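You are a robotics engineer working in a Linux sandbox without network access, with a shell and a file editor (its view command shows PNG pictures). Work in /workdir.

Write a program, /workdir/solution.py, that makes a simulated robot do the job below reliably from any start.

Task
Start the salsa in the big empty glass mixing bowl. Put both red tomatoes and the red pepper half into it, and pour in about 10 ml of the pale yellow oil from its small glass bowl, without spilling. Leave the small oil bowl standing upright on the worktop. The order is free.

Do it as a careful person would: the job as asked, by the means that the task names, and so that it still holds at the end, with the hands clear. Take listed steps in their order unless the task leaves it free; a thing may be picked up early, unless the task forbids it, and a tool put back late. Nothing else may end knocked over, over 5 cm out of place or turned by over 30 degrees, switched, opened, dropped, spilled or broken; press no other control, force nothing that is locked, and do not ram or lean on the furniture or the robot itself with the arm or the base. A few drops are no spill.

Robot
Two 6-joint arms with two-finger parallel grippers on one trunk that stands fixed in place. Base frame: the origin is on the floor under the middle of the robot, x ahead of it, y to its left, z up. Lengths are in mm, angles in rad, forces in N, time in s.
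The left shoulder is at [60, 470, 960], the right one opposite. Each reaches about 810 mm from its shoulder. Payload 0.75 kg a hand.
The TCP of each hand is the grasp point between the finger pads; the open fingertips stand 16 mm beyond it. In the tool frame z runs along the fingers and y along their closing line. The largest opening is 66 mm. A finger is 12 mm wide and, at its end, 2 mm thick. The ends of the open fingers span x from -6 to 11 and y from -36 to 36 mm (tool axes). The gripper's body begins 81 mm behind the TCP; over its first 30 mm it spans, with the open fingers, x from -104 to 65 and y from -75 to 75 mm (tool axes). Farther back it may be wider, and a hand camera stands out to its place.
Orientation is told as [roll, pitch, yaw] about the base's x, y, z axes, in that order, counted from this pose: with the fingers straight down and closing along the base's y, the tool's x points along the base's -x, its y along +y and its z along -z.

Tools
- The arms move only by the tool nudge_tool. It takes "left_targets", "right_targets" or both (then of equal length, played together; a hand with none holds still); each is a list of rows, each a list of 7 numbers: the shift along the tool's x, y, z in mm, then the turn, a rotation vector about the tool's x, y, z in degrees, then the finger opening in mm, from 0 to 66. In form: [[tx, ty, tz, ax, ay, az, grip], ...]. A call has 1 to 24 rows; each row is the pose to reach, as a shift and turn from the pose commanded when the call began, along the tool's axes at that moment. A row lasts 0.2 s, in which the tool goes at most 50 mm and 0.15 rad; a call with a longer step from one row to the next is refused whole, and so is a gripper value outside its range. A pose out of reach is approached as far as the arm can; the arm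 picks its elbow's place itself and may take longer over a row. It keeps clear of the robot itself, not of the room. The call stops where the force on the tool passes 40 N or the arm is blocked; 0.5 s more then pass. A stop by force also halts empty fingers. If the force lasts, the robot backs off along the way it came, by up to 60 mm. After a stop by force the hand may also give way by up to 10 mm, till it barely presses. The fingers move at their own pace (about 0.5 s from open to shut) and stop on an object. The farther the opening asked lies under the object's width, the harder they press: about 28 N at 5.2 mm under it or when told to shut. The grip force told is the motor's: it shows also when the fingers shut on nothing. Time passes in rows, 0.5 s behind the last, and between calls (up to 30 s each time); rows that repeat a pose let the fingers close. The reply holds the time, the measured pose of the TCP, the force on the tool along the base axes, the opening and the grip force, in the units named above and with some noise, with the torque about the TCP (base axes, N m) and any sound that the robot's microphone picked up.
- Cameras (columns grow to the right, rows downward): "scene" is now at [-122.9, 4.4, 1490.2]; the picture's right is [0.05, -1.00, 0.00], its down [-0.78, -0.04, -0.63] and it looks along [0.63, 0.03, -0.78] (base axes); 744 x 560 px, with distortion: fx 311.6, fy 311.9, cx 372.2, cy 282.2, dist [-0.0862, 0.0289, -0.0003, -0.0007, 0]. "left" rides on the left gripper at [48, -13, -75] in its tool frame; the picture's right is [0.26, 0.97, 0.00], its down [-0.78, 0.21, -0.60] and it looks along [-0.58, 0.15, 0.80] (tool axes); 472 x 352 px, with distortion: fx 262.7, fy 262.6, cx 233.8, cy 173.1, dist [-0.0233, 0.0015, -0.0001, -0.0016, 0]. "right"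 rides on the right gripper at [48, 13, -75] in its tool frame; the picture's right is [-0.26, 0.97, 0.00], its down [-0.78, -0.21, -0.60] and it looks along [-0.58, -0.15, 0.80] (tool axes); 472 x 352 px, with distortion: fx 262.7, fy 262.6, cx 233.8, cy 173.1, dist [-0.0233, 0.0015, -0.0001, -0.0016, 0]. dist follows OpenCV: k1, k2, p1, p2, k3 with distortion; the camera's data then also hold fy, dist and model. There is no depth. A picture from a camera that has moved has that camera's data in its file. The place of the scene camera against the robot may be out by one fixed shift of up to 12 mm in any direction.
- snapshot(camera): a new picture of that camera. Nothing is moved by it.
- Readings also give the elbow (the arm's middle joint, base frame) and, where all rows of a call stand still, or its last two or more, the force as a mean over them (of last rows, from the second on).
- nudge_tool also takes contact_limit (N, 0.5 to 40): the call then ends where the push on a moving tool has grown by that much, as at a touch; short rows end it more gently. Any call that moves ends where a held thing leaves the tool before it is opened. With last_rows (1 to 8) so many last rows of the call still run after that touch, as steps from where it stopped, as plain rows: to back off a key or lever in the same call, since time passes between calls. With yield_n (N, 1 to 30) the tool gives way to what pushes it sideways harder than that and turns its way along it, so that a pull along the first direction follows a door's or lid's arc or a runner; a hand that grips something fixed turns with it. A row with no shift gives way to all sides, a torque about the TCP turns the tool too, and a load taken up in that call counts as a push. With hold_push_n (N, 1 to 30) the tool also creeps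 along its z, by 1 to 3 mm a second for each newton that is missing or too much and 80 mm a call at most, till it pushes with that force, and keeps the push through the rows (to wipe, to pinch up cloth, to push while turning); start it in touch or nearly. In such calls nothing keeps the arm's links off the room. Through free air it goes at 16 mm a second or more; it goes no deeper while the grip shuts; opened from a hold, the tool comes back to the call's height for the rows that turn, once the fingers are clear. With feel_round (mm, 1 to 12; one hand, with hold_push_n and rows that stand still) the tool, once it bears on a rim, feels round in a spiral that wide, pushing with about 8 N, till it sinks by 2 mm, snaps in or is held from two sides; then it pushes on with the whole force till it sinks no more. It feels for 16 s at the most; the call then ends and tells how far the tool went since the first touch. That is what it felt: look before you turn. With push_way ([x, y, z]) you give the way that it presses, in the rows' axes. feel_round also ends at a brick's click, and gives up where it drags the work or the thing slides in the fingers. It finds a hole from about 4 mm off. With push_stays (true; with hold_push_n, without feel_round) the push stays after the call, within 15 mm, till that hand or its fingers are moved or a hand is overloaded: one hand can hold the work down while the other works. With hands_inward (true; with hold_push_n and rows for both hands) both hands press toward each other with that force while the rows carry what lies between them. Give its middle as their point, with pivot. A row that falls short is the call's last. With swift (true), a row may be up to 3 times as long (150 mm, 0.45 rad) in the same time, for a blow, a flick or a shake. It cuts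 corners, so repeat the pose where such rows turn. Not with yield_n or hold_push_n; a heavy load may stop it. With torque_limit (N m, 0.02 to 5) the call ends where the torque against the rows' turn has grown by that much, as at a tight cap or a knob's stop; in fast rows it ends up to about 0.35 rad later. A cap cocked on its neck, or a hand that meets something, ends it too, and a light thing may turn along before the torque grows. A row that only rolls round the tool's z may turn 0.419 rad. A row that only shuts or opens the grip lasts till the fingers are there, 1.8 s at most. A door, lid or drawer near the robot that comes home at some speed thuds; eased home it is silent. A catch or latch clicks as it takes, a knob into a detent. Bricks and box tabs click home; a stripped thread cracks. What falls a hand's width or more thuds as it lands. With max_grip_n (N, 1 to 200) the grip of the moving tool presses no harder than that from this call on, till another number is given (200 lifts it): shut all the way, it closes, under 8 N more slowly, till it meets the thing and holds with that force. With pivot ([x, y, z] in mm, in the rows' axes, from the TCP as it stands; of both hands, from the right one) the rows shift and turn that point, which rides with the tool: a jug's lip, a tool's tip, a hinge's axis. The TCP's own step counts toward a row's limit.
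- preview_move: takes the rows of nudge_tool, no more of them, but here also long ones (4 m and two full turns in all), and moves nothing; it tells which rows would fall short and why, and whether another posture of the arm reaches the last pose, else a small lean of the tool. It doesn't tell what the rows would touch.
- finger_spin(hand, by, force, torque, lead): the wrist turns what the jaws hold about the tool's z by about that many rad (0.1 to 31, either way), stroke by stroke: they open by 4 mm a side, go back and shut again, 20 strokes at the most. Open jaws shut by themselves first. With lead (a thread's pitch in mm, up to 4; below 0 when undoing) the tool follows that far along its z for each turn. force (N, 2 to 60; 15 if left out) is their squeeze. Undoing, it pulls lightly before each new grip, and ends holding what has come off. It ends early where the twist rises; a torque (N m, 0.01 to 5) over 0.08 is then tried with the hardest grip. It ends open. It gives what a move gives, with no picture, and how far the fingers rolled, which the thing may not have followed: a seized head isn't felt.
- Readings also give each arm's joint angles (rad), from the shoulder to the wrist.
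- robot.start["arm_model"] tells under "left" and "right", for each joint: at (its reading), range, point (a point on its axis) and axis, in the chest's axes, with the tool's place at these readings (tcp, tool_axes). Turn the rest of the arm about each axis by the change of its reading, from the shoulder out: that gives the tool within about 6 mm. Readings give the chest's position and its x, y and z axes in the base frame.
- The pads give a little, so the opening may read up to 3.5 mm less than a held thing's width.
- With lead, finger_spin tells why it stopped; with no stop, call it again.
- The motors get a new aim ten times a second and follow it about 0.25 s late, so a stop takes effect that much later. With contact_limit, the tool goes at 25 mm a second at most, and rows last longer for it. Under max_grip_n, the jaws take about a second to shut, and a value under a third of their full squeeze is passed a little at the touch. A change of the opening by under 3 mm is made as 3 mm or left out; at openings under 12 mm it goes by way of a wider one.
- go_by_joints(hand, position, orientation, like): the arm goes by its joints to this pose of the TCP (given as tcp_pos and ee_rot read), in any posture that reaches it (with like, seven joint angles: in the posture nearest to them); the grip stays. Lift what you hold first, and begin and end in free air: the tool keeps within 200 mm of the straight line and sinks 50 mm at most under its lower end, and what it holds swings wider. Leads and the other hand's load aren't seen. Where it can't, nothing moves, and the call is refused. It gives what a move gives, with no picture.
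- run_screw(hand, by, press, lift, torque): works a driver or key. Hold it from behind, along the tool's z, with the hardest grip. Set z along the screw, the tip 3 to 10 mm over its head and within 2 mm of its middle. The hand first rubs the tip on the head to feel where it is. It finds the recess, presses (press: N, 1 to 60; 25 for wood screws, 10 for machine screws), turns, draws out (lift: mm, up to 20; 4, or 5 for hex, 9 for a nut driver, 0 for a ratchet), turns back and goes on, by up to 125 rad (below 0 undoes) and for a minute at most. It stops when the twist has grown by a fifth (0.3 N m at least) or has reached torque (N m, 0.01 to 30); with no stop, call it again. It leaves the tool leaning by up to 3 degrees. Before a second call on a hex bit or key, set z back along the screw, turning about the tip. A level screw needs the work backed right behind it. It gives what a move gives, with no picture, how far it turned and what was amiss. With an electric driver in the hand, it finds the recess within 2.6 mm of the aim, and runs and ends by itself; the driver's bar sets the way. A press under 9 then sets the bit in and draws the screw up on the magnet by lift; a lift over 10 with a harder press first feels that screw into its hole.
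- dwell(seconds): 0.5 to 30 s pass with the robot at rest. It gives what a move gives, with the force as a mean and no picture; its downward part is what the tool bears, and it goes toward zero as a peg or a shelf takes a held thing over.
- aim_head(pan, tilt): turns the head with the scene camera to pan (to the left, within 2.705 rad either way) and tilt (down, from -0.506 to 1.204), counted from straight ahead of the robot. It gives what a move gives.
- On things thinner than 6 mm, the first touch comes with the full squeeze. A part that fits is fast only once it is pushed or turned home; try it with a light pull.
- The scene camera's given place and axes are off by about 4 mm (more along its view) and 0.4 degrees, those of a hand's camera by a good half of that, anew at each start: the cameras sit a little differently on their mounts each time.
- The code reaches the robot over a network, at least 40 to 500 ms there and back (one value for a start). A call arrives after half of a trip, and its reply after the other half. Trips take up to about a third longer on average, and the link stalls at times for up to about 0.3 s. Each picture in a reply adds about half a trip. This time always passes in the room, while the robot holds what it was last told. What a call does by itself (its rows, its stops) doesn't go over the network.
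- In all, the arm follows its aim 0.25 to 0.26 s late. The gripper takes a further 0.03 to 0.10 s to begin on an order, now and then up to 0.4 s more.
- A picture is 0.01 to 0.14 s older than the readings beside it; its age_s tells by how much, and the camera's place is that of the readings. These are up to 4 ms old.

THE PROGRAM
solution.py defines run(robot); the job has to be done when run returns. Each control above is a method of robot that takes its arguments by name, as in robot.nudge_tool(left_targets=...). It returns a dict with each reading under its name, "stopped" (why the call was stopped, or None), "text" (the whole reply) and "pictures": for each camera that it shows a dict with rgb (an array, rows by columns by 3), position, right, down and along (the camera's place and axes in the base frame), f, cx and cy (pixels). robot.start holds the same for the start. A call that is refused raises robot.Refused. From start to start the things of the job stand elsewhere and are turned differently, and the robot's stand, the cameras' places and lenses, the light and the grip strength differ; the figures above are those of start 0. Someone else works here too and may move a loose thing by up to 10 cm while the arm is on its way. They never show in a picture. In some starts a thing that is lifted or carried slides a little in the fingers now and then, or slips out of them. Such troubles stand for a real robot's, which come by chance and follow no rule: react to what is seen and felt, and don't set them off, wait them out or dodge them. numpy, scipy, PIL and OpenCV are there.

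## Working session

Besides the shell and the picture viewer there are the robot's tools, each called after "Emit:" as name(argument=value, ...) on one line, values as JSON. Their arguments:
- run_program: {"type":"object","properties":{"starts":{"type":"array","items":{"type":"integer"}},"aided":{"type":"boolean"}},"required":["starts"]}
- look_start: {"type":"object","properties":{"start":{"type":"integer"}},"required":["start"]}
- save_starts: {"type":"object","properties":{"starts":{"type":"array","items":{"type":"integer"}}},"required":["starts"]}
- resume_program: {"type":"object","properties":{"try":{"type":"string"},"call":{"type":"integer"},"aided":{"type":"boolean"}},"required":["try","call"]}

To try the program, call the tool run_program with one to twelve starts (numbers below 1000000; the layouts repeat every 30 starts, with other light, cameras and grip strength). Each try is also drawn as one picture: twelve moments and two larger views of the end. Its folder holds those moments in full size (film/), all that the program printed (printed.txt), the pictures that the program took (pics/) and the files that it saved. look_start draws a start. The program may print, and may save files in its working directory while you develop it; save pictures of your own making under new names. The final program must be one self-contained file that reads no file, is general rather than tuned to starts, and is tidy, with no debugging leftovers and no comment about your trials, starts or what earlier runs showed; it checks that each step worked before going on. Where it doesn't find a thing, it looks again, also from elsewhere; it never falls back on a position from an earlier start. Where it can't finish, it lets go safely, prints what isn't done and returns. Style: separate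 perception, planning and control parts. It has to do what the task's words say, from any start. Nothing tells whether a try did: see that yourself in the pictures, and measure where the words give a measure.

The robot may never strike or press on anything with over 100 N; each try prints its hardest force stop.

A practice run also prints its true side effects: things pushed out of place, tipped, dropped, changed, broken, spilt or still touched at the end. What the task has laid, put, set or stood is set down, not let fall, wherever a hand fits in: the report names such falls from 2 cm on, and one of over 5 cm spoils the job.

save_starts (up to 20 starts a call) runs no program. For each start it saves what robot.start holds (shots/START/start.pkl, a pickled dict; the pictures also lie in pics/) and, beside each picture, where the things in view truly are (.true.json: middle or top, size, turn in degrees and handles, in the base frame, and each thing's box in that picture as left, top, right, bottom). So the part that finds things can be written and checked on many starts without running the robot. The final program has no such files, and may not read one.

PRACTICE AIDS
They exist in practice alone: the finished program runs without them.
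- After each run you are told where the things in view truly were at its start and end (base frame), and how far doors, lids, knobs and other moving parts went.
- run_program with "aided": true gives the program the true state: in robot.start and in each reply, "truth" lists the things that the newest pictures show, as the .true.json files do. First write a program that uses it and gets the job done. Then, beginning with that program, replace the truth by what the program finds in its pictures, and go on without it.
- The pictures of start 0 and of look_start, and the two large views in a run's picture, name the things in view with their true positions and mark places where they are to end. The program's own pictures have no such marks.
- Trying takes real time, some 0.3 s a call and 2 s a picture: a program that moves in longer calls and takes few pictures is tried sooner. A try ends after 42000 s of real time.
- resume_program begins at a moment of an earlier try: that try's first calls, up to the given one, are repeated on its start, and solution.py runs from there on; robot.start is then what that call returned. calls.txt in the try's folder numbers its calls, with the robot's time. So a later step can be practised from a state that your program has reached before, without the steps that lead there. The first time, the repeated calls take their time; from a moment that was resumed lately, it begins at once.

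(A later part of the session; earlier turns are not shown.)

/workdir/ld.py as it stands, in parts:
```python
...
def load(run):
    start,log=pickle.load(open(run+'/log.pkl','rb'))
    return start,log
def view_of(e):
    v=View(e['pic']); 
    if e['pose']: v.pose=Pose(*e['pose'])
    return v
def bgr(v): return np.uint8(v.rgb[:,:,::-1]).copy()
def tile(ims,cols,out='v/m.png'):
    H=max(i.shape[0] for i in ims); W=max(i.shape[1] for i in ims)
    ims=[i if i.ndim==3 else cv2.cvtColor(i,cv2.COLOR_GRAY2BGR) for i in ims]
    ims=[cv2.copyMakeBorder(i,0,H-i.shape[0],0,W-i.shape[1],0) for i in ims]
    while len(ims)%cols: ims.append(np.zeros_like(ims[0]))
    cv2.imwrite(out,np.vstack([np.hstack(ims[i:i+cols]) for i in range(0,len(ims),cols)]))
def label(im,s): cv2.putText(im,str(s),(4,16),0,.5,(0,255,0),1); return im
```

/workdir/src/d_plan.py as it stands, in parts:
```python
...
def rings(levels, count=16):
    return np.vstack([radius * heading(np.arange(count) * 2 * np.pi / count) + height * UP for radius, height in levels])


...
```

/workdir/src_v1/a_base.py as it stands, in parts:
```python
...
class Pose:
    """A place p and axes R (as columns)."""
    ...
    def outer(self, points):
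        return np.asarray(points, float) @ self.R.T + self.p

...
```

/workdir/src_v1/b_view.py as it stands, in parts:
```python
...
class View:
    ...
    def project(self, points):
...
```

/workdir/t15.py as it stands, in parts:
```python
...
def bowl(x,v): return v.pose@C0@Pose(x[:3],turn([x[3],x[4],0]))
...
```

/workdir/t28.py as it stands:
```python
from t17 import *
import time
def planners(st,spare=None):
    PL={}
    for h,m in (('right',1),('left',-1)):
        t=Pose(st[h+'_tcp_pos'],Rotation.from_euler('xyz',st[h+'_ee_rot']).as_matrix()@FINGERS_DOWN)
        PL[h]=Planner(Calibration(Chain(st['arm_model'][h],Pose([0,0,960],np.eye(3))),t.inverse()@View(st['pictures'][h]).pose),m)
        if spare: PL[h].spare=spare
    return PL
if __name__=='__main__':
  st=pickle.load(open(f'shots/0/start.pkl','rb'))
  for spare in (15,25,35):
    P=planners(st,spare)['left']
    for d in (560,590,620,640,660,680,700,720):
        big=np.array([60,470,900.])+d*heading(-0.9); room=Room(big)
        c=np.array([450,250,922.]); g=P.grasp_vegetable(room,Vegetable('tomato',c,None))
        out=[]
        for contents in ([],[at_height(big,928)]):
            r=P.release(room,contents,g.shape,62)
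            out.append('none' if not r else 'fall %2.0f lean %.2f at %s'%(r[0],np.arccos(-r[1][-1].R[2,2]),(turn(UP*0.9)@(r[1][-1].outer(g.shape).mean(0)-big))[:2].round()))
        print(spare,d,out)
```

```bash
cd /workdir && cat src/e_arm.py src/x_dbg.py ex9.py
```

```text
# ---------------------------------------------------------------- control: one arm

class Blocked(Trouble):
    """A move that the robot has stopped by itself."""


class Arm:
    """Moves one hand to true poses, leading each soft joint by what its friction and sag take."""

    SAG = np.array([0.0, -0.008, -0.004, 0.0, 0.0, 0.0])
    FRICTION = np.array([0.003, 0.013, 0.009, 0.004, 0.006, 0.003])

    def __init__(self, robot, side):
        start = robot.start
        self.robot, self.side, self.mirror = robot, side, 1 if side == "right" else -1
        chest = Pose(start["chest position"], Rotation.from_matrix(np.array(start["chest axes"]).T).as_matrix())
        self.chain = Chain(start["arm_model"][side], chest)
        self.read(start)
        self.aim = self.reading
        picture = (start["pictures"] if side in start["pictures"] else robot.snapshot(camera=side)["pictures"])[side]
        self.calibration = Calibration(self.chain, self.reading.inverse() @ View(picture).pose)
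        self.planner = Planner(self.calibration, self.mirror)
        self.home, self.way_back = Pose([300, -470 * self.mirror, 1160], FINGERS_DOWN), []
        self.sag, self.friction, self.way = self.SAG.copy(), self.FRICTION.copy(), np.zeros(6)
        self.grip, self.fingertips_seen = self.width, 0
        self.holds, self.grasp, self.held_width = None, None, 0.0

    def read(self, reply):
        self.reading = Pose(reply[self.side + "_tcp_pos"],
                            Rotation.from_euler("xyz", reply[self.side + "_ee_rot"]).as_matrix() @ FINGERS_DOWN)
        q = np.array(reply[self.side + "_joint angles"], float)[self.chain.used]
        finer = self.chain.inverse(self.reading, q)
        self.q = finer if finer is not None and np.abs(finer - q).max() < 0.01 else q
        self.width = reply[self.side + "_width"]

    @property
    def pose(self):
        return self.calibration.tool(self.q)

    def play(self, aims, **options):
        """Sends the aims as rows."""
        for first in range(0, len(aims), 24):
            part = aims[first:first + 24]
            rows = [[*map(float, self.aim.inner(aim.p)), *map(float, np.degrees(turn_of(self.aim.R.T @ aim.R))),
                     float(self.grip)] for aim in part]
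            reply = self.robot.nudge_tool(**{self.side + "_targets": rows}, **options)
            self.read(reply)
            stopped = reply["stopped"] or ""
            self.aim = self.reading if stopped else part[-1]
            if self.holds and (self.width < 0.4 * self.held_width or "left the tool" in stopped):
                lost, self.holds = self.holds, None
                raise Trouble(f"the {lost} slipped out of the {self.side} hand")
            if stopped:
                raise Blocked(f"the {self.side} arm was {stopped}")

    def track(self, poses, step, swing):
        """Joint readings along straight lines through the poses, easing in and out."""
        poses = [self.pose] + list(poses)
        spans = [max(d / step, a / swing, 1e-6) for d, a in (u.gap(v) for u, v in zip(poses, poses[1:]))]
        marks = np.r_[0, np.cumsum(spans)]
        count = int(np.ceil(marks[-1])) + (2 if marks[-1] > 0.5 else 0)
        speeds = np.minimum(1, np.minimum(np.arange(1, count + 1), np.arange(count, 0, -1)) / 3)
        q, track = self.q, []
        for mark in np.cumsum(speeds) / speeds.sum() * marks[-1]:
            k = min(int(np.searchsorted(marks, mark)), len(spans)) - 1
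            pose = poses[k].toward(poses[k + 1], (mark - marks[k]) / spans[k])
            q = self.calibration.joints(self.planner.within_reach(pose, 12), q)
            if q is None or not self.chain.allows(q, -0.03):
                raise Trouble(f"the {self.side} arm cannot reach along its way")
            track.append(q)
        return track

    def follow(self, poses, step, swing):
        last, aims, moved = self.q, [], np.zeros(6, bool)
        for q in self.track(poses, step, swing):
            goes = np.abs(q - last) > 0.0012
            moved |= goes
            self.way, last = np.where(goes, np.sign(q - last), self.way), np.where(goes, q, last)
            aims += subdivide([aims[-1] if aims else self.aim, self.leading(q)], 45, 0.14)[1:]
        self.play(aims + aims[-1:])
        miss = np.clip(q - self.q, -0.02, 0.02) * moved
        self.sag = np.clip(self.sag + 0.6 * miss, self.SAG - 0.03, self.SAG + 0.03)
        self.friction = np.clip(self.friction + 0.3 * miss * self.way, 0.3 * self.FRICTION, 2.5 * self.FRICTION)
        if np.abs(q - self.q).max() > 0.035:
            # More than friction explains: the robot has cut the command short, so take it from the readings.
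            self.aim = self.leading(self.q)

    def leading(self, q):
        return self.chain.forward(q + self.sag + self.way * self.friction)[0]

    def rest_of(self, way):
        """The part of the way that lies ahead of the hand."""
        way, here = subdivide(way, 10, 0.05), self.pose
        nearest = np.argmin([np.dot(here.gap(pose), (1, 150)) for pose in way])
        return way[min(nearest + 1, len(way) - 1):]

    def go(self, *poses, within=None, step=30.0, swing=0.09, stops=4):
        """Moves through the poses and, with a tolerance, corrects until the last is met.

        In free air a stop comes from the joints' friction, so the move is taken up again after that many of them.
        """
        corrections = 4 if within else 0
        while True:
            start = self.pose
            try:
                self.follow(poses, step, swing)
            except Blocked:
                if self.planner.spare_reach(self.pose) < self.planner.spare + 20:
                    self.planner.spare = min(self.planner.spare + 3, 40)
                if stops == 0:
                    raise
                poses, stops = self.rest_of([start, *poses]), stops - 1
                continue
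            distance, angle = self.pose.gap(poses[-1])
            if corrections == 0 or (distance < within and angle < within / 150):
                return
            poses, corrections = poses[-1:], corrections - 1

    def descend(self, *poses, **options):
        """Goes in among the things, and remembers the way out."""
        self.way_back = [*poses[::-1], self.pose, *self.way_back[1:]]
        self.go(*poses, stops=0, **options)

    def withdraw(self):
        """Goes back out along the way that it remembers."""
        if self.way_back:
            self.go(*self.rest_of(self.way_back), step=14, swing=0.04)
        self.way_back = []

    def travel(self, goal, **options):
        """Moves from one high pose to another, over everything. The oil bowl goes straight, which keeps it upright."""
        shape = hand_shape(OPEN, self.mirror)
        if self.holds == "oil bowl":
            self.go(goal, step=15, swing=0.04, **options)
        elif self.holds:
            self.go(*self.planner.crossing(self.q, goal, np.vstack([shape, self.grasp.shape])), step=22, swing=0.07, **options)
        else:
            self.go(*self.planner.crossing(self.q, goal, shape), step=36, swing=0.11, **options)

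    def park(self):
        """Takes the hand out of the way, if it is empty."""
        self.withdraw()
        if not self.holds:
            self.grip = OPEN
            if self.pose.gap(self.home)[0] > 40:
                self.travel(self.home)

    def take(self, name, grasp, force, least, most):
        """Shuts the fingers on a thing whose width should lie between least and most."""
        self.grip = 0.0
        self.play([self.aim] * 3, max_grip_n=force)
        if not least < self.width < most:
            self.let_go(grasp.opening)
            raise Trouble(f"the fingers missed the {name}")
        self.holds, self.grasp, self.held_width = name, grasp, self.width

    def let_go(self, opening):
        self.holds, self.grip = None, opening
        self.play([self.aim] * 3)

    def look(self, worktop):
        """A new picture of this hand's camera, with its true pose."""
        view = View(self.robot.snapshot(camera=self.side)["pictures"][self.side])
        read = view.pose @ self.calibration.mount.inverse()
        q = self.chain.inverse(read, self.q)
        if q is not None and np.abs(q - self.q).max() < 0.03:
            self.q = q
        if self.width > OPEN - 1 and self.fingertips_seen < 6:
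            for tip, pixel in fingertips(view, self.calibration.camera_on_tool(), self.mirror):
                self.calibration.learn_fingertip(view, tip, pixel)
                self.fingertips_seen += 1
        view.pose = self.calibration.camera(self.q)
        cov = worktop.locate(view, self.calibration.count < 2, [(self.pose.p, 30)] if self.holds else [])
        view.located = cov is not None
        if view.located:
            self.calibration.learn(self.q, view.pose, cov)
            view.pose = self.calibration.camera(self.q)
        return view


import pickle, time, traceback
np.set_printoptions(suppress=True, precision=2, linewidth=200)
LOG=[]; CALLS=[]
class Rec:
    def __init__(s,r): s.r=r; s.start=r.start; s.Refused=r.Refused; s.n=0; s.t=0; s.truth=r.start.get('truth')
    def __getattr__(s,name):
        f=getattr(s.r,name)
        def g(**kw):
            if s.n>int(LIMIT): raise KeyboardInterrupt('too many calls')
            rep=f(**kw); s.n+=1; s.t=rep.get('t',s.t)
            if 'truth' in rep: s.truth=rep['truth']
            if name in('nudge_tool','dwell'):
                s.rep=rep; CALLS.append((s.n,name,kw,{k:v for k,v in rep.items() if k not in('pictures','text','truth')}))
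                for line in rep['text'].split('\n'):
                    if line and not line.startswith(('t:','left_','right_','chest','head','left joints','right joints','truth')) and 'stops so far' not in line: print('  [%d] TEXT'%s.n,line[:120])
            if name=='snapshot': s.pic=rep['pictures'][kw['camera']]
            return rep
        return g
LIMIT=400
def PR(p): return (p.p,p.R)
def keep(robot,tag,view,**kw):
    LOG.append(dict(tag=tag,n=robot.n,t=robot.t,pic=robot.pic,pose=PR(view.pose),truth=robot.truth,**kw))
def caller():
    return '/'.join(f.name for f in traceback.extract_stack()[:-2] if f.name in vars(Job) and f.name not in('repeat',))
_go,_look,_scene,_take,_let,_update=Arm.go,Arm.look,Survey.from_head,Arm.take,Arm.let_go,Survey.update
def go(arm,*poses,**kw):
    n=arm.robot.n; _go(arm,*poses,**kw); a=arm.pose; b=poses[-1]; r=arm.robot.rep
    print('[%d %.0fs] go'%(arm.robot.n,arm.robot.t),caller().split('/')[-1],arm.side[0],b.p.round(),'lean %.2f'%np.arccos(-b.R[2,2]),'sp %.0f'%arm.planner.spare_reach(a),'calls',arm.robot.n-n,'err',(a.p-b.p).round(1),np.degrees(turn_of(a.R@b.R.T)).round(1),'w',arm.width,'F %.0f'%norm(np.array(r[arm.side+'_contact_force'])))
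def look(arm,W):
    e=arm.calibration.camera(arm.q); v=_look(arm,W)
    print('[%d] look'%arm.robot.n,arm.side[0],v.located,'upd',(v.pose.p-e.p).round(1),np.degrees(turn_of(v.pose.R@e.R.T)).round(1),'scale %.4f+-%.4f'%(arm.calibration.scale(),arm.calibration.cov[12,12]**.5))
    keep(arm.robot,caller(),v,side=arm.side,tool=PR(arm.pose),q=arm.q,width=arm.width,x=arm.calibration.x.copy(),located=v.located,holds=arm.holds,shape=arm.grasp.shape if arm.holds else None)
    return v
def scene(s):
    v=_scene(s); keep(s.robot,'scene '+caller(),v,side='scene'); return v
def take(arm,*a):
    try: _take(arm,*a)
    finally: print('[%d] TAKE'%arm.robot.n,a[0],arm.width,arm.robot.rep[arm.side+'_finger_force'])
def let(arm,o):
    w=arm.width; _let(arm,o); print('[%d] LETGO'%arm.robot.n,w,'->',arm.width)
def update(s,*a,**k):
    r=_update(s,*a,**k); print('   survey',r,'bowl',None if s.bowl is None else s.bowl[:2],'oil',None if s.oil is None else s.oil[:2].round(),[(t.kind[:3],*map(int,t.centre[:2].round())) for t in s.vegetables]); return r
Arm.go,Arm.look,Survey.from_head,Arm.take,Arm.let_go,Survey.update=go,look,scene,take,let,update
def spy(name,show=lambda r,a:r,owner=None):
    f=getattr(owner,name) if owner else globals()[name]
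    def g(*a,**k):
        r=f(*a,**k); print('  ',name,None if r is None else show(r,a)); return r
    if owner: setattr(owner,name,g)
    else: globals()[name]=g
spy('measure_oil',lambda r,a:'%s %.2f ml share %.2f'%(r[0][:2],oil_volume(r[1]/a[2]),r[2])); spy('vegetable_shift'); spy('bowl_contents',lambda r,a:(r[0],[b[:2] for b in r[1]])); spy('pouring_tilt',lambda r,a:np.degrees(r))
spy('release',lambda r,a:'fall %.0f at %s'%(r.fall,(r.pose.outer(a[3]).mean(0)-a[1].bowl).round()),Planner)
_run=run
def run(robot):
    robot=Rec(robot)
    try: _run(robot)
    except KeyboardInterrupt as e: print(e)
    finally: pickle.dump((robot.start,LOG),open('log.pkl','wb')); pickle.dump(CALLS,open('calls.pkl','wb'))

LIMIT=90
def peek(arm,tag):
    v=View(arm.robot.snapshot(camera=arm.side)['pictures'][arm.side]); v.pose=arm.calibration.camera(arm.q)
    keep(arm.robot,'peek '+tag,v,side=arm.side,tool=PR(arm.pose),q=arm.q,width=arm.width,x=arm.calibration.x.copy(),cam=PR(arm.calibration.camera_on_tool()))
    t=[t for t in (arm.robot.truth or []) if 'oil' in str(t.get('name',t))]
    print('PEEK',tag,arm.width,t)
_take2=Arm.take
def take2(arm,*a):
    peek(arm,'open'); _take2(arm,*a); peek(arm,'taken')
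Arm.take=take2
def tip_oil_bowl(self, arm, held):
    LOG.append(dict(tag='held',n=0,held=PR(held))); peek(arm,'lifted')
    pour = self.enter_bowl(arm, lambda: planned(
        arm.planner.pour(self.room(without=self.survey.oil), arm.pose, held, self.pouring_tilt()), "pour"))
    tilt = self.pouring_tilt(); LOG.append(dict(tag='pour',n=0,tilt=tilt,spout=PR(pour.spout),direction=pour.direction,lip=pour.lip)); peek(arm,'17')
    arm.go(*pour.tilting(0.3, tilt - 0.04), step=5, swing=0.015); peek(arm,'near')
    arm.go(pour.pose(tilt), step=2, swing=0.006)
    self.robot.dwell(seconds=8); peek(arm,'full')
    arm.go(*arm.rest_of(pour.tilting(tilt, 0.3)), step=5, swing=0.03); peek(arm,'back')
    self.robot.dwell(seconds=2)
Job.tip_oil_bowl=tip_oil_bowl
def _run(robot):
    job=Job(robot); job.repeat(job.get_bearings,2)
    global SLANTS
    SLANTS=SLANTS[:3]
    try:
        job.pour_oil(); job.gauge_oil(job.oil_arm); print('POURED',job.oil_poured(),job.oil_in_bowl(0),job.oil_in_bowl(-1))
    except Trouble as e: print('TROUBLE',e)
```

```bash
cd /workdir && cat src/f_job.py
```

```text
# ---------------------------------------------------------------- control: the job

OIL_WANTED = 10.0
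GENTLE_GRIP, PINCH_GRIP = 4.5, 9.0
SLANTS = [(0, 0), (0, 0), (0.25, 0), (-0.2, 0.15), (0, -0.25), (0, 0.25)]


def planned(plan, what):
    if plan is None:
        raise Trouble(f"no way was found to {what}")
    return plan


class Job:
    def __init__(self, robot):
        self.robot = robot
        self.arms = [Arm(robot, "right"), Arm(robot, "left")]
        self.survey = None
        self.oil_arm, self.oil_radii, self.oil_standing = None, [], True
        self.put_in, self.attempts = 0, []

    # ------------------------------------------------------------ looking

    def park(self):
        for arm in self.arms:
            arm.park()

    def room(self, without=None):
        lumps = [(thing.centre, 25, TOP + 46) if thing.kind == "tomato" else (thing.centre, 36, TOP + 31)
                 for thing in self.survey.vegetables]
        if self.survey.oil is not None:
            lumps.append((self.survey.oil, 43, TOP + SMALL_HEIGHT))
        room = Room(self.survey.bowl, lumps)
        return room if without is None else room.without(without)

    def nearest_first(self, point):
        return sorted(self.arms, key=lambda arm: norm(point - arm.chain.shoulder))

    def look_at(self, arm, target, slant=(0, 0)):
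        """An empty hand's picture of the target from above, taken into the survey."""
        arm.withdraw()
        arm.grip = OPEN
        room = None if self.survey.bowl is None else self.room()
        arm.travel(planned(arm.planner.viewpoint(room, target, slant), "look at a spot"))
        view = arm.look(self.survey.worktop)
        self.survey.update(view)
        return view

    def search(self, found):
        """Looks from the head, then from each hand all over the worktop, until found() is true."""
        self.park()
        for _ in range(2):
            self.survey.update()
            if found():
                return True
        for arm in self.arms:
            for x, y in ((350, 350), (560, 350), (520, 130), (350, 110)):
                self.look_at(arm, np.array([x, -y * arm.mirror, TOP]))
                if found():
                    self.park()
                    return True
            arm.park()
        return False

    def get_bearings(self):
        """Maps the worktop and looks for the mixing bowl. Tells whether it was found."""
        self.park()
        self.survey = Survey(self.robot)
        for arm in self.arms:
            arm.look(self.survey.worktop)
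        return self.search(lambda: self.survey.bowl is not None)

    # ------------------------------------------------------------ carrying

    def enter_bowl(self, arm, plan):
        """Takes the load along the way in of plan(), and plans anew if the mixing bowl is moved. Returns the plan."""
        for _ in range(5):
            bowl, chosen = self.survey.bowl, plan()
            arm.travel(chosen.way_in[0])
            arm.look(self.survey.worktop)
            if not self.survey.update(holding=arm.holds) or norm(self.survey.bowl - bowl) > 7:
                continue
            arm.descend(*chosen.way_in[1:], step=10, swing=0.03, within=2.5)
            self.survey.update(holding=arm.holds)
            if norm(self.survey.bowl - bowl) <= 7:
                return chosen
            arm.withdraw()
        raise Trouble("the mixing bowl was not seen standing still")

    def put_down(self, arm):
        """Sets what the hand holds back on the worktop, and takes the hand away."""
        arm.withdraw()
        name, grasp = arm.holds, arm.grasp
        grasp = arm.planner.put_back(self.room(without=grasp.place()), grasp) or grasp
        arm.travel(grasp.way_out[2])
        arm.look(self.survey.worktop)
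        arm.descend(grasp.way_out[1], step=12, within=2)
        arm.descend(grasp.pose, step=3, within=1.5)
        arm.let_go(grasp.opening)
        if name == "oil bowl":
            self.survey.oil = at_height(grasp.place(), TOP + 15)
        arm.way_back = grasp.way_in[::-1]
        arm.withdraw()

    # ------------------------------------------------------------ the oil

    def oil_in_bowl(self, gauging):
        return oil_volume(self.oil_radii[gauging] / self.oil_arm.calibration.scale())

    def oil_poured(self):
        return self.oil_in_bowl(0) - self.oil_in_bowl(-1) if self.oil_radii else 0.0

    def gauge_oil(self, arm):
        """Measures the oil in the standing small bowl, and returns the bowl's foot."""
        readings = []
        for slant in SLANTS:
            view = self.look_at(arm, self.survey.oil, slant)
            result = measure_oil(view, self.survey.oil, arm.calibration.scale())
            if result and view.located:
                foot = result[0]
                self.survey.oil = foot + 15 * UP
                readings = [reading for reading in readings if norm(reading[0] - foot) < 4]
                if unit(view.pose.p - foot)[2] > 0.88:
                    readings.append(result)
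            if sum(share > 0.8 for _, _, share in readings) >= 2:
                break
        if not readings:
            self.survey.not_oil.append(self.survey.oil)
            self.survey.oil = None
            raise Trouble("the oil could not be measured")
        feet, radii, shares = zip(*readings)
        self.oil_radii.append(np.average(radii, weights=np.array(shares) ** 8))
        self.oil_standing = True
        return feet[-1]

    def pouring_tilt(self):
        return pouring_tilt(self.oil_in_bowl(0) - OIL_WANTED) - 0.017

    def pinch_oil_bowl(self, arm, foot):
        """Takes the small bowl by its wall, and returns its pose on the tool."""
        grasp = planned(arm.planner.pinch(self.room(without=foot), foot, self.pouring_tilt()), "take the oil bowl")
        arm.grip = grasp.opening
        arm.travel(grasp.way_in[0])
        for pose, step, within, allowed in zip(grasp.way_in[1:], (16, 8), (2, 1.2), (4, 3)):
            arm.descend(pose, step=step, within=within)
            result = measure_oil(arm.look(self.survey.worktop), foot + 15 * UP, arm.calibration.scale())
            if result is None or norm(result[0] - foot) > allowed:
                raise Trouble("the oil bowl is no longer where it was")
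        arm.take("oil bowl", grasp, PINCH_GRIP, 1, 9)
        held = arm.pose.inverse() @ Pose(foot, np.eye(3))
        arm.grasp = Grasp(grasp.way_in[:2] + [arm.pose], grasp.way_out, grasp.opening, held.outer(SMALL_BOWL_SHAPE))
        arm.way_back, self.oil_standing = grasp.way_out, False
        arm.go(grasp.way_out[1], step=6, swing=0.02)
        arm.withdraw()
        return held

    def tip_oil_bowl(self, arm, held):
        """Carries the held bowl over the mixing bowl, tilts it till it keeps what it should, and rights it again."""
        pour = self.enter_bowl(arm, lambda: planned(
            arm.planner.pour(self.room(without=self.survey.oil), arm.pose, held, self.pouring_tilt()), "pour"))
        tilt = self.pouring_tilt()
        try:
            arm.go(*pour.tilting(0.3, tilt - 0.04), step=5, swing=0.015)
            arm.go(pour.pose(tilt), step=2, swing=0.006)
            self.robot.dwell(seconds=8)
        finally:
            arm.go(*arm.rest_of(pour.tilting(tilt, 0.3)), step=5, swing=0.03)
            self.robot.dwell(seconds=2)

    def pour_oil(self):
        """One round of gauging and pouring. Tells whether enough oil is in."""
        if self.survey.oil is None and not self.search(lambda: self.survey.oil is not None):
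            raise Trouble("the oil bowl was not found")
        arm = self.oil_arm = self.nearest_first(self.survey.oil)[0]
        foot = self.gauge_oil(arm)
        if self.oil_poured() > OIL_WANTED - 2:
            return True
        self.tip_oil_bowl(arm, self.pinch_oil_bowl(arm, foot))
        self.put_down(arm)
        return False

    # ------------------------------------------------------------ the vegetables

    def choose_arms(self, thing, contents):
        """The arm that takes the thing, and the one that can lay it low into the mixing bowl."""
        room, routes = self.room(without=thing.centre), []
        for taker in self.nearest_first(thing.centre):
            grasp = taker.planner.grasp_vegetable(room, thing)
            others = [arm for arm in self.arms if arm is not taker and thing.kind == "tomato"]
            for layer in [taker] + others if grasp else []:
                release = layer.planner.release(room, room.bowl + contents, grasp.shape, OPEN)
                if release and release.fall < 20 and layer is taker:
                    return taker, layer
                if release:
                    routes.append((release.fall + 12 * (layer is not taker), taker, layer))
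        return planned(min(routes, key=lambda route: route[0], default=None), f"move the {thing.kind}")[1:]

    def take_vegetable(self, arm, thing):
        for slant in SLANTS[1:4]:
            view = self.look_at(arm, thing.centre, slant)
            near = [other for other in find_vegetables(view) if norm(other.centre - thing.centre) < 25]
            if near and view.located:
                break
        else:
            raise Trouble(f"the {thing.kind} is no longer where it was")
        thing = near[0]
        grasp = planned(arm.planner.grasp_vegetable(self.room(without=thing.centre), thing), f"take the {thing.kind}")
        arm.travel(grasp.way_in[0])
        arm.descend(grasp.way_in[1], step=16, within=2)
        grasp = grasp.shifted(self.offset(arm, thing.kind, grasp.pose.outer(grasp.shape), 8))
        arm.descend(grasp.pose, step=8, within=1.5)
        self.offset(arm, thing.kind, grasp.pose.outer(grasp.shape), 9)
        arm.take(thing.kind, grasp, GENTLE_GRIP, 25, OPEN - 1)
        self.survey.vegetables = [other for other in self.survey.vegetables if norm(other.centre - thing.centre) > 35]
        arm.way_back = grasp.way_out
        arm.withdraw()

    def offset(self, arm, kind, points, allowed):
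        """How far the hand's camera sees a vegetable from the points at which it is expected."""
        shift = vegetable_shift(arm.look(self.survey.worktop), points)
        if shift is None or norm(shift) > allowed:
            raise Trouble(f"the {kind} is no longer where it was")
        return shift

    def hand_over(self, giver, taker):
        """Passes a tomato to the hand that reaches better into the mixing bowl."""
        ball = giver.grasp.shape.mean(0)
        offer, take = planned(giver.planner.meeting(taker.planner, self.survey.bowl, ball), "pass the tomato on")
        grasp = planned(taker.planner.free_place(self.room()), "lay the tomato aside if need be")
        giver.travel(offer)
        giver.look(self.survey.worktop)
        giver.go(offer, within=2)
        taker.travel(take.shifted(-70 * take.R[:, 2]))
        taker.look(self.survey.worktop)
        taker.descend(take.shifted(-45 * take.R[:, 2]), step=12, within=2)
        shift = self.offset(taker, "tomato", giver.pose.outer(giver.grasp.shape), 14)
        taker.descend(take.shifted(shift), step=8, within=1.5)
        self.offset(taker, "tomato", giver.pose.outer(giver.grasp.shape) + shift, 8)
        taker.take("tomato", grasp, GENTLE_GRIP, 35, 56)
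        taker.way_back, giver.way_back = [], [offer, offer.shifted(-70 * offer.R[:, 2])]
        giver.let_go(OPEN)
        giver.park()

    def lay_in_bowl(self, arm, contents):
        opening = min(OPEN, round(arm.width) + 14)
        release = self.enter_bowl(arm, lambda: planned(
            arm.planner.release(self.room(), self.survey.bowl + contents, arm.grasp.shape, opening), "reach into the bowl"))
        arm.descend(release.pose, step=6, within=3)
        arm.let_go(opening)
        arm.withdraw()

    def add_vegetable(self):
        """One round of looking and moving a vegetable. Tells whether none is left outside the bowl."""
        if not self.search(lambda: self.survey.vegetables or self.put_in >= 3) or not self.survey.vegetables:
            return True
        thing = min(self.survey.vegetables, key=lambda thing: (
            sum(norm(thing.centre - place) < 40 for place in self.attempts) // 2, thing.kind != "tomato", thing.centre[0]))
        self.attempts.append(thing.centre)
        area, balls = bowl_contents(self.survey.scene, self.survey.bowl)
        contents = np.reshape(balls, (-1, 3))
        taker, layer = self.choose_arms(thing, contents)
        self.take_vegetable(taker, thing)
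        try:
            if layer is not taker:
                self.hand_over(taker, layer)
            self.lay_in_bowl(layer, contents)
        finally:
            self.clear_hands()
            self.put_in += bowl_contents(self.survey.scene, self.survey.bowl)[0] > area + 500
        return False

    # ------------------------------------------------------------ the whole

    def clear_hands(self):
        """Sets down whatever is held, takes both hands out of the way and looks again."""
        for arm in sorted(self.arms, key=lambda arm: arm.holds is not None):
            for _ in range(4):
                try:
                    if arm.holds:
                        self.put_down(arm)
                    arm.park()
                    break
                except (Trouble, self.robot.Refused):
                    arm.way_back = [arm.pose, arm.planner.raised(arm.pose, hand_shape(OPEN, arm.mirror))]
        if self.survey:
            self.survey.update()

    def repeat(self, step, rounds):
        """Repeats a step until it reports success; after trouble the hands are cleared and the next round looks anew."""
        for _ in range(rounds):
            try:
                if step():
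                    return True
            except (Trouble, self.robot.Refused) as trouble:
                print(f"Trying again: {trouble}.")
                self.clear_hands()
            if any(arm.holds for arm in self.arms):
                break
        return False

    def left_to_do(self):
        left = [f"the {arm.holds} could not be set down" for arm in self.arms if arm.holds]
        left += [f"a {thing.kind} lies outside the bowl" for thing in self.survey.vegetables]
        if self.put_in + len(self.survey.vegetables) < 3:
            left.append(f"only {self.put_in} of the three vegetables were seen to go in")
        if not self.oil_standing:
            left.append("the oil bowl was not seen standing again, so the oil that went in is not known")
        elif abs(self.oil_poured() - OIL_WANTED) > 3:
            left.append(f"{self.oil_poured():.0f} ml of oil went in instead of {OIL_WANTED:.0f}")
        return left


def run(robot):
    job = Job(robot)
    if not job.repeat(job.get_bearings, 2):
        print("Not done: the mixing bowl was not found.")
        return
    job.repeat(job.pour_oil, 7)
    job.repeat(job.add_vegetable, 10)
    job.clear_hands()
    left = job.left_to_do()
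    print("Not done: " + "; ".join(left) + "." if left else f"Done, with {job.oil_poured():.1f} ml of oil.")
```

```bash
cd /workdir && cat ld.py show.py t32.py; ls runs | tail -20; ls runs/037_start3; cat runs/037_start3/printed.txt | cut -c1-260
```

```text
import pickle,sys,os,glob
for f in sorted(glob.glob('/workdir/src/[a-d]_*.py')): exec(open(f).read())
np.set_printoptions(suppress=True,linewidth=200,precision=2)
def load(run):
    start,log=pickle.load(open(run+'/log.pkl','rb'))
    return start,log
def view_of(e):
    v=View(e['pic']); 
    if e['pose']: v.pose=Pose(*e['pose'])
    return v
def bgr(v): return np.uint8(v.rgb[:,:,::-1]).copy()
def tile(ims,cols,out='v/m.png'):
    H=max(i.shape[0] for i in ims); W=max(i.shape[1] for i in ims)
    ims=[i if i.ndim==3 else cv2.cvtColor(i,cv2.COLOR_GRAY2BGR) for i in ims]
    ims=[cv2.copyMakeBorder(i,0,H-i.shape[0],0,W-i.shape[1],0) for i in ims]
    while len(ims)%cols: ims.append(np.zeros_like(ims[0]))
    cv2.imwrite(out,np.vstack([np.hstack(ims[i:i+cols]) for i in range(0,len(ims),cols)]))
def label(im,s): cv2.putText(im,str(s),(4,16),0,.5,(0,255,0),1); return im
from ld import *
import re
# show.py run scale cols regex
start,log=load(sys.argv[1]); sc=float(sys.argv[2])
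tile([label(cv2.resize(e['pic']['rgb'][:,:,::-1].copy(),None,fx=sc,fy=sc,interpolation=cv2.INTER_CUBIC if sc>1 else cv2.INTER_AREA),f"{e['n']} {e['tag']}") for e in log if re.search(sys.argv[4],f"{e['n']} {e['tag']}")],int(sys.argv[3]))
from t28 import *
spare=float(sys.argv[1])
for s in map(int,sys.argv[2:]):
    st=pickle.load(open(f'shots/{s}/start.pkl','rb')); v=View(st['pictures']['scene']); PL=planners(st,spare); T=things(s)
    g=lambda n:[np.array(t['centre']) for t in T if t['name']==n]
    big=at_height(g('glass mixing bowl')[0],TOP); oil=at_height(g('oil bowl')[0],TOP)
    F=find_vegetables(v)
    lumps=[(oil,42,938)]+[(f.centre,25 if f.kind=='tomato' else 36,946 if f.kind=='tomato' else 931) for f in F]
    room=Room(big,lumps); line='%2d L%.0f R%.0f'%(s,norm((big-[60,470,0])[:2]),norm((big-[60,-470,0])[:2])); contents=[]
    t0=time.time(); R=PL['right']
    vp=R.viewpoint(room,oil+15*UP); pin=R.pinch(room.without(oil),oil,.73)
    if pin:
        pour=R.pour(room.without(oil),pin.way_out[-1],pin.pose.inverse()@Pose(oil,np.eye(3)),.73)
        line+=' vp%3.0f pin%3.0f pour%3.0f/%3.0f'%(R.spare_reach(vp),R.spare_reach(pin.pose),R.spare_reach(pour.pose(.3)),R.spare_reach(pour.pose(.73)))
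    else: line+=' NOPINCH'
    for f in sorted(F,key=lambda f:(f.kind!='tomato',f.centre[0])):
        room=room.without(f.centre); h='left' if f.kind=='tomato' else 'right'
        gr=PL[h].grasp_vegetable(room,f)
        if not gr: line+=' | NOGRASP'; continue
        r=PL[h].release(room,contents,gr.shape,66); tag=h[0]
        if h=='left' and (not r or r.fall>=20):
            r2=R.release(room,contents,gr.shape,66)
            if r2 and (not r or r2.fall+12<r.fall):
                r=r2; tag='H'; h='right'
                if not PL['left'].meeting(R,big,gr.shape.mean(0)): tag+='nomeet'
                if not R.free_place(room): tag+='noplace'
        line+=' | %s %s '%(f.kind[:3],tag)+('NONE' if not r else 'f%2.0f l%.2f s%3.0f'%(r.fall,np.arccos(-r.pose.R[2,2]),PL[h].spare_reach(r.pose)))
        if r:
            c=at_height(r.pose.outer(gr.shape).mean(0)-big,0); c*=min(1,34/(norm(c)+1e-9))
            for o in contents:
                d=at_height(o-big-c,0)
                if norm(d)<47: o+=unit(d)*(47-norm(d))
            contents.append(at_height(big+c,928))
    print(line,'%.0fs'%(time.time()-t0),flush=True)
027_start22
028_start22
029_start22
030_start22
031_start22
032_start22
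033_start22
034_start22
035_start22
036_start22
037_start0
037_start14
037_start22
037_start27
037_start3
037_start8
038_start22
039_start0
040_start0
041_start0
calls.pkl
calls.txt
film
film.png
log.pkl
pics
printed.txt
solution.py
[3] look r True upd [-2.   4.1  3.7] [3.7 2.4 1.7] scale 1.0006+-0.0116
[4] look l True upd [-6.7 -9.3 -4. ] [ 0.  -2.4  3.2] scale 0.9947+-0.0116
   survey True bowl [560. -32.] oil [ 642. -272.] [('pep', 517, -246), ('tom', 603, 160), ('tom', 701, 253)]
[6 10s] go look_at r [ 600. -276. 1043.] lean 0.42 sp 47 calls 1 err [0.8 1.1 0.3] [-0.3 -0.1  0.2] w 66.1 F 23
[7] look r True upd [ 0.3 -7.7  0.5] [-0.7  0.3 -0.2] scale 0.9888+-0.0033
   survey True bowl [560. -32.] oil [ 644. -266.] [('tom', 525, -234), ('tom', 602, 160), ('tom', 701, 253)]
   measure_oil [ 643.63 -271.9 ] 28.46 ml share 0.97
[9 14s] go look_at r [ 600. -308. 1044.] lean 0.54 sp 61 calls 1 err [ 1.9  0.4 -9.1] [-0.3  0.8 -0.1] w 66.1 F 29
[10] look r True upd [ 1.3  0.3 -1.2] [-0.1  0.2  0.1] scale 0.9886+-0.0031
   survey True bowl [560. -32.] oil [ 640. -268.] [('pep', 524, -248), ('tom', 602, 160), ('tom', 701, 253)]
   measure_oil [ 643.2  -272.11] 28.32 ml share 1.00
   pouring_tilt 41.78586424268421
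[13 24s] go pinch_oil_bowl r [ 573. -280. 1037.] lean 0.30 sp 44 calls 2 err [-1.4 -0.6  2.9] [-0.2  0.1 -0.1] w 22.4 F 28
[15 28s] go pinch_oil_bowl r [ 591. -272.  976.] lean 0.30 sp 54 calls 2 err [-0.5  0.8 -1.6] [0.4 0.2 0.4] w 22.4 F 21
[16] look r True upd [0.6 0.5 1.8] [ 0.1 -0.1  0. ] scale 0.9874+-0.0030
   measure_oil [ 642.51 -272.31] 28.15 ml share 0.68
[21 35s] go pinch_oil_bowl r [ 603. -272.  938.] lean 0.30 sp 57 calls 5 err [ 0.6 -0.8  2.4] [-0.2 -0.2  0.3] w 22.4 F 27
[22] look r True upd [ 0.7 -1.3  0.3] [ 0.1  0.1 -0. ] scale 0.9874+-0.0030
   measure_oil [ 642.71 -271.98] 27.98 ml share 0.53
PEEK open 22.4 [{'name': 'oil bowl', 'centre': [652.0, -276.0, 919.0], 'size': [87.0, 87.0, 38.0], 'yaw': 51.0, 'tilt': 0, 'foot_top_z': [900.0, 938.0]}]
[24] TAKE oil bowl 3.8 10.9
PEEK taken 3.8 [{'name': 'oil bowl', 'centre': [656.0, -277.0, 919.0], 'size': [87.0, 87.0, 38.0], 'yaw': 48.0, 'tilt': 2, 'foot_top_z': [899.0, 940.0]}]
[26 41s] go pinch_oil_bowl r [ 603. -272.  950.] lean 0.30 sp 54 calls 1 err [ 0.  -0.1 -5.1] [-0.3  0.3  0.4] w 3.8 F 11
[27 44s] go pinch_oil_bowl r [ 564. -287. 1056.] lean 0.30 sp 45 calls 1 err [-0.2  1.4  1.5] [0.  0.2 0.2] w 3.8 F 11
PEEK lifted 3.8 [{'name': 'oil bowl', 'centre': [614.0, -292.0, 1035.0], 'size': [87.0, 87.0, 38.0], 'yaw': 48.0, 'tilt': 2, 'foot_top_z': [1014.0, 1056.0]}]
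   pouring_tilt 41.61106261698027
[29 49s] go enter_bowl r [ 449.  -69. 1059.] lean 0.31 sp 25 calls 1 err [ 0.5 -0.8 -1.4] [-0.3  0.  -0.4] w 3.0 F 12
[30] look r True upd [ 0.4 -2.3 -0.4] [-0.   0.2 -0.1] scale 0.9864+-0.0027
   survey True bowl [562. -36.] oil [ 643. -272.] [('pep', 517, -246), ('tom', 603, 160), ('tom', 701, 252)]
[32 54s] go enter_bowl r [ 477.  -41. 1024.] lean 0.43 sp 27 calls 1 err [ 1.  -0.8 -0.9] [-0.3 -0.3 -0.1] w 3.0 F 10
   survey True bowl [562. -36.] oil [ 643. -272.] [('pep', 517, -246), ('tom', 602, 160), ('tom', 701, 253)]
   pouring_tilt 41.4739794564761
PEEK 17 3.0 [{'name': 'oil bowl', 'centre': [521.0, -21.0, 999.0], 'size': [87.0, 87.0, 38.0], 'yaw': 61.0, 'tilt': 21, 'foot_top_z': [960.0, 1038.0]}]
[36 62s] go tip_oil_bowl r [ 480.  -49. 1037.] lean 0.73 sp 50 calls 2 err [-0.2 -0.2  0.5] [-0.3 -0.3 -0.1] w 3.0 F 32
PEEK near 3.0 [{'name': 'oil bowl', 'centre': [520.0, -20.0, 1017.0], 'size': [87.0, 87.0, 38.0], 'yaw': 56.0, 'tilt': 42, 'foot_top_z': [963.0, 1072.0]}]
[38 65s] go tip_oil_bowl r [ 481.  -50. 1038.] lean 0.76 sp 51 calls 1 err [ 1.1 -0.4  1.6] [ 0.2 -0.  -0.1] w 3.0 F 29
PEEK full 3.0 [{'name': 'oil bowl', 'centre': [521.0, -21.0, 1022.0], 'size': [87.0, 87.0, 38.0], 'yaw': 54.0, 'tilt': 44, 'foot_top_z': [966.0, 1078.0]}]
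[41 78s] go tip_oil_bowl r [ 477.  -41. 1024.] lean 0.43 sp 28 calls 1 err [ 0.1 -0.6 -1.3] [ 0.1  0.2 -0.1] w 3.0 F 35
PEEK back 3.0 [{'name': 'oil bowl', 'centre': [520.0, -20.0, 999.0], 'size': [87.0, 87.0, 38.0], 'yaw': 61.0, 'tilt': 21, 'foot_top_z': [960.0, 1039.0]}]
[44 84s] go put_down r [ 450.  -72. 1058.] lean 0.30 sp 26 calls 1 err [-1.9 -0.3 -2.7] [-0.2  0.6  0.4] w 3.0 F 8
[45 89s] go put_down r [ 565. -288. 1059.] lean 0.31 sp 45 calls 1 err [-1.3  2.3  2.4] [ 0.9 -0.1  0.3] w 3.0 F 27
[46] look r True upd [ 0.6 -0.5 -0.3] [-0.1  0.1  0. ] scale 0.9857+-0.0026
[48 94s] go put_down r [ 605. -272.  953.] lean 0.31 sp 51 calls 2 err [1.7 0.2 0.6] [ 0.4 -0.2 -0.2] w 3.0 F 31
[49 97s] go put_down r [ 605. -272.  941.] lean 0.31 sp 56 calls 1 err [0.1 0.6 0.8] [-0.  -0.2 -0.1] w 3.0 F 14
[50] LETGO 3.0 -> 22.0
[51 101s] go put_down r [ 575. -279. 1037.] lean 0.31 sp 45 calls 1 err [-0.8 -0.   4.4] [ 0.  -0.4  0.2] w 22.0 F 16
[53 110s] go look_at r [ 602. -275. 1043.] lean 0.42 sp 43 calls 2 err [ 1.1 -0.5 -0.2] [0.1 0.  0.1] w 66.1 F 23
[54] look r True upd [ 0.2 -2.2  0.1] [-0.   0.1  0. ] scale 0.9846+-0.0025
   survey True bowl [560. -32.] oil [ 646. -270.] [('pep', 517, -246), ('tom', 602, 160), ('tom', 701, 252)]
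   measure_oil [ 648.17 -272.63] 14.56 ml share 0.99
[56 114s] go look_at r [ 605. -308. 1044.] lean 0.54 sp 56 calls 1 err [0.3 0.2 0.2] [-0.  -0.1 -0.3] w 66.1 F 20
[57] look r True upd [1.4 0.3 0.8] [-0.   0.1 -0. ] scale 0.9847+-0.0025
   survey True bowl [560. -32.] oil [ 646. -272.] [('pep', 524, -248), ('tom', 603, 160), ('tom', 701, 253)]
   measure_oil [ 647.73 -272.78] 14.42 ml share 0.93
POURED 14.531537604924628 29.03488111057226 14.503343505647633
```

```bash
cd /workdir && sed -i 's/for e in log if re.search/for e in log if "pic" in e and re.search/' show.py && python3 show.py runs/037_start3 1.3 3 'peek (taken|lifted|17|near|full|back)'
```

```text
(no output)
```

View /workdir/v/m.png

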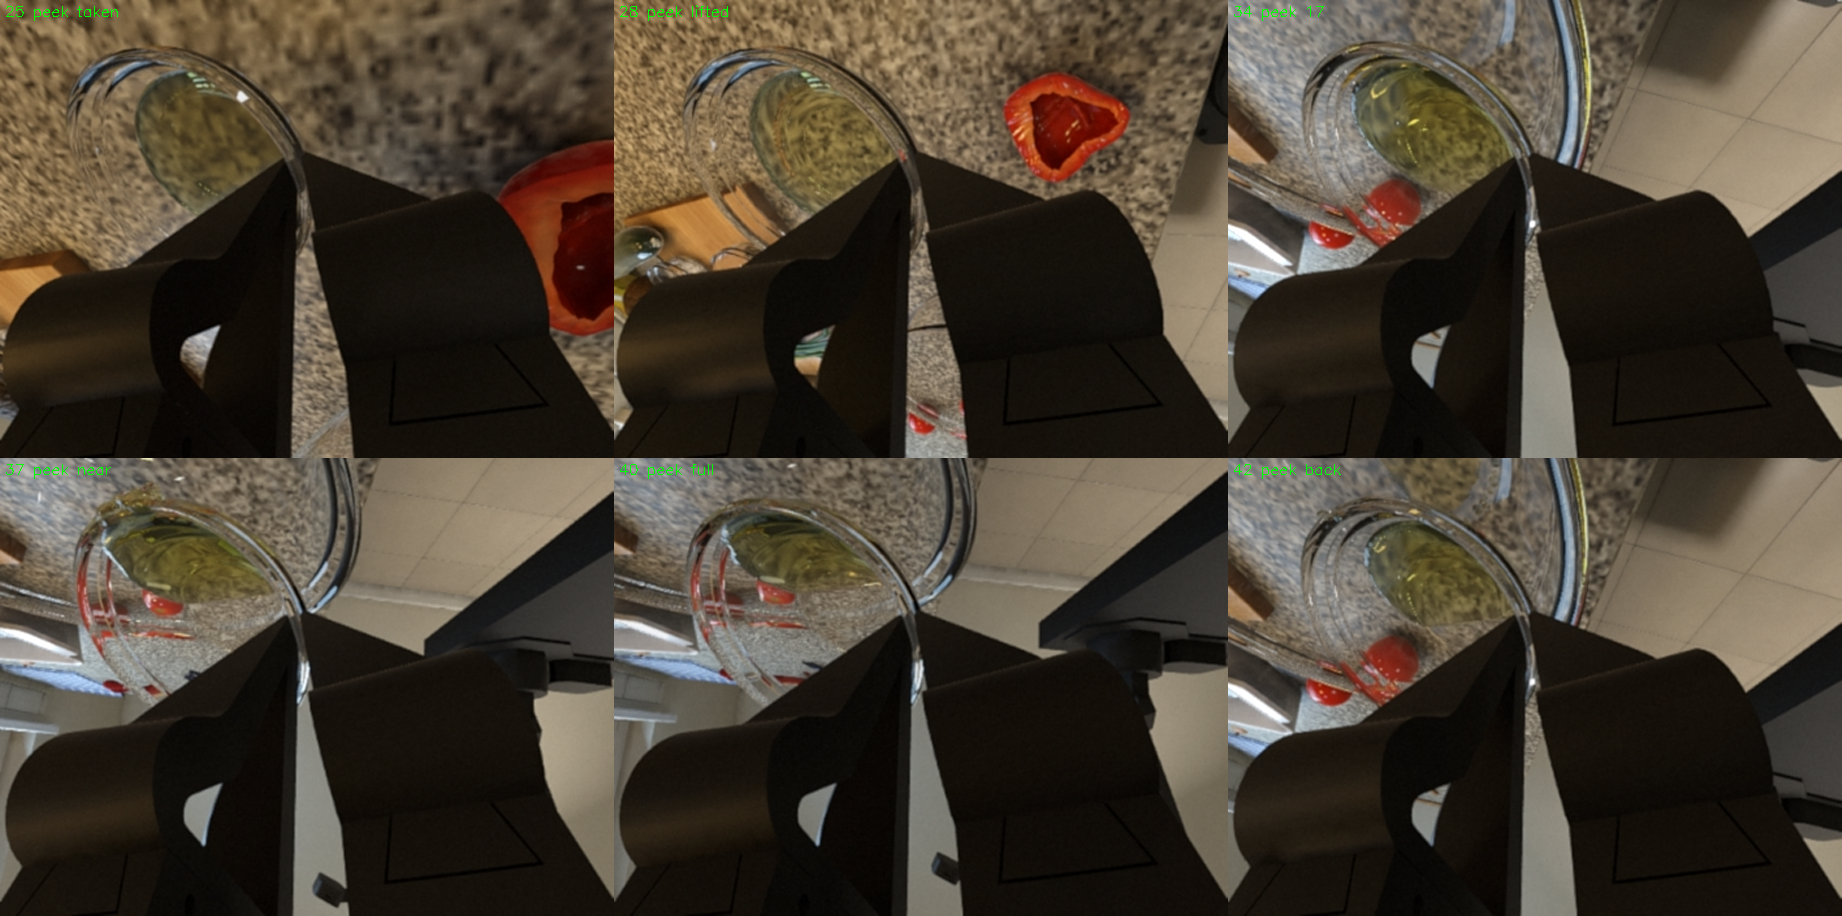

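```bash
cd /workdir && cat > t40.py <<'E'
from ld import *
ims=[]
for s in sys.argv[2:]:
    start,log=load('runs/037_start'+s)
    held=Pose(*[e for e in log if e['tag']=='held'][0]['held'])
    for e in log:
        if e['tag'] in ['peek '+t for t in sys.argv[1].split(',')]:
            v=view_of(e); bowl=Pose(*e['tool'])@held
            k=2.3; im=cv2.resize(bgr(v)[10:230,20:280],None,fx=k,fy=k,interpolation=cv2.INTER_CUBIC)
            im=np.uint8(255*(im/255.)**.75)
            for r,h in ((41,38),):
                for p in v.project(bowl.outer(rings([(r,h)],36))): cv2.circle(im,tuple(np.round((p-[20,10]+.5)*k).astype(int)),1,(0,255,0),-1)
            ims.append(label(im,s+' '+e['tag']))
tile(ims,3)
E
python3 t40.py taken,lifted,17 0 8 14
```

```text
(no output)
```

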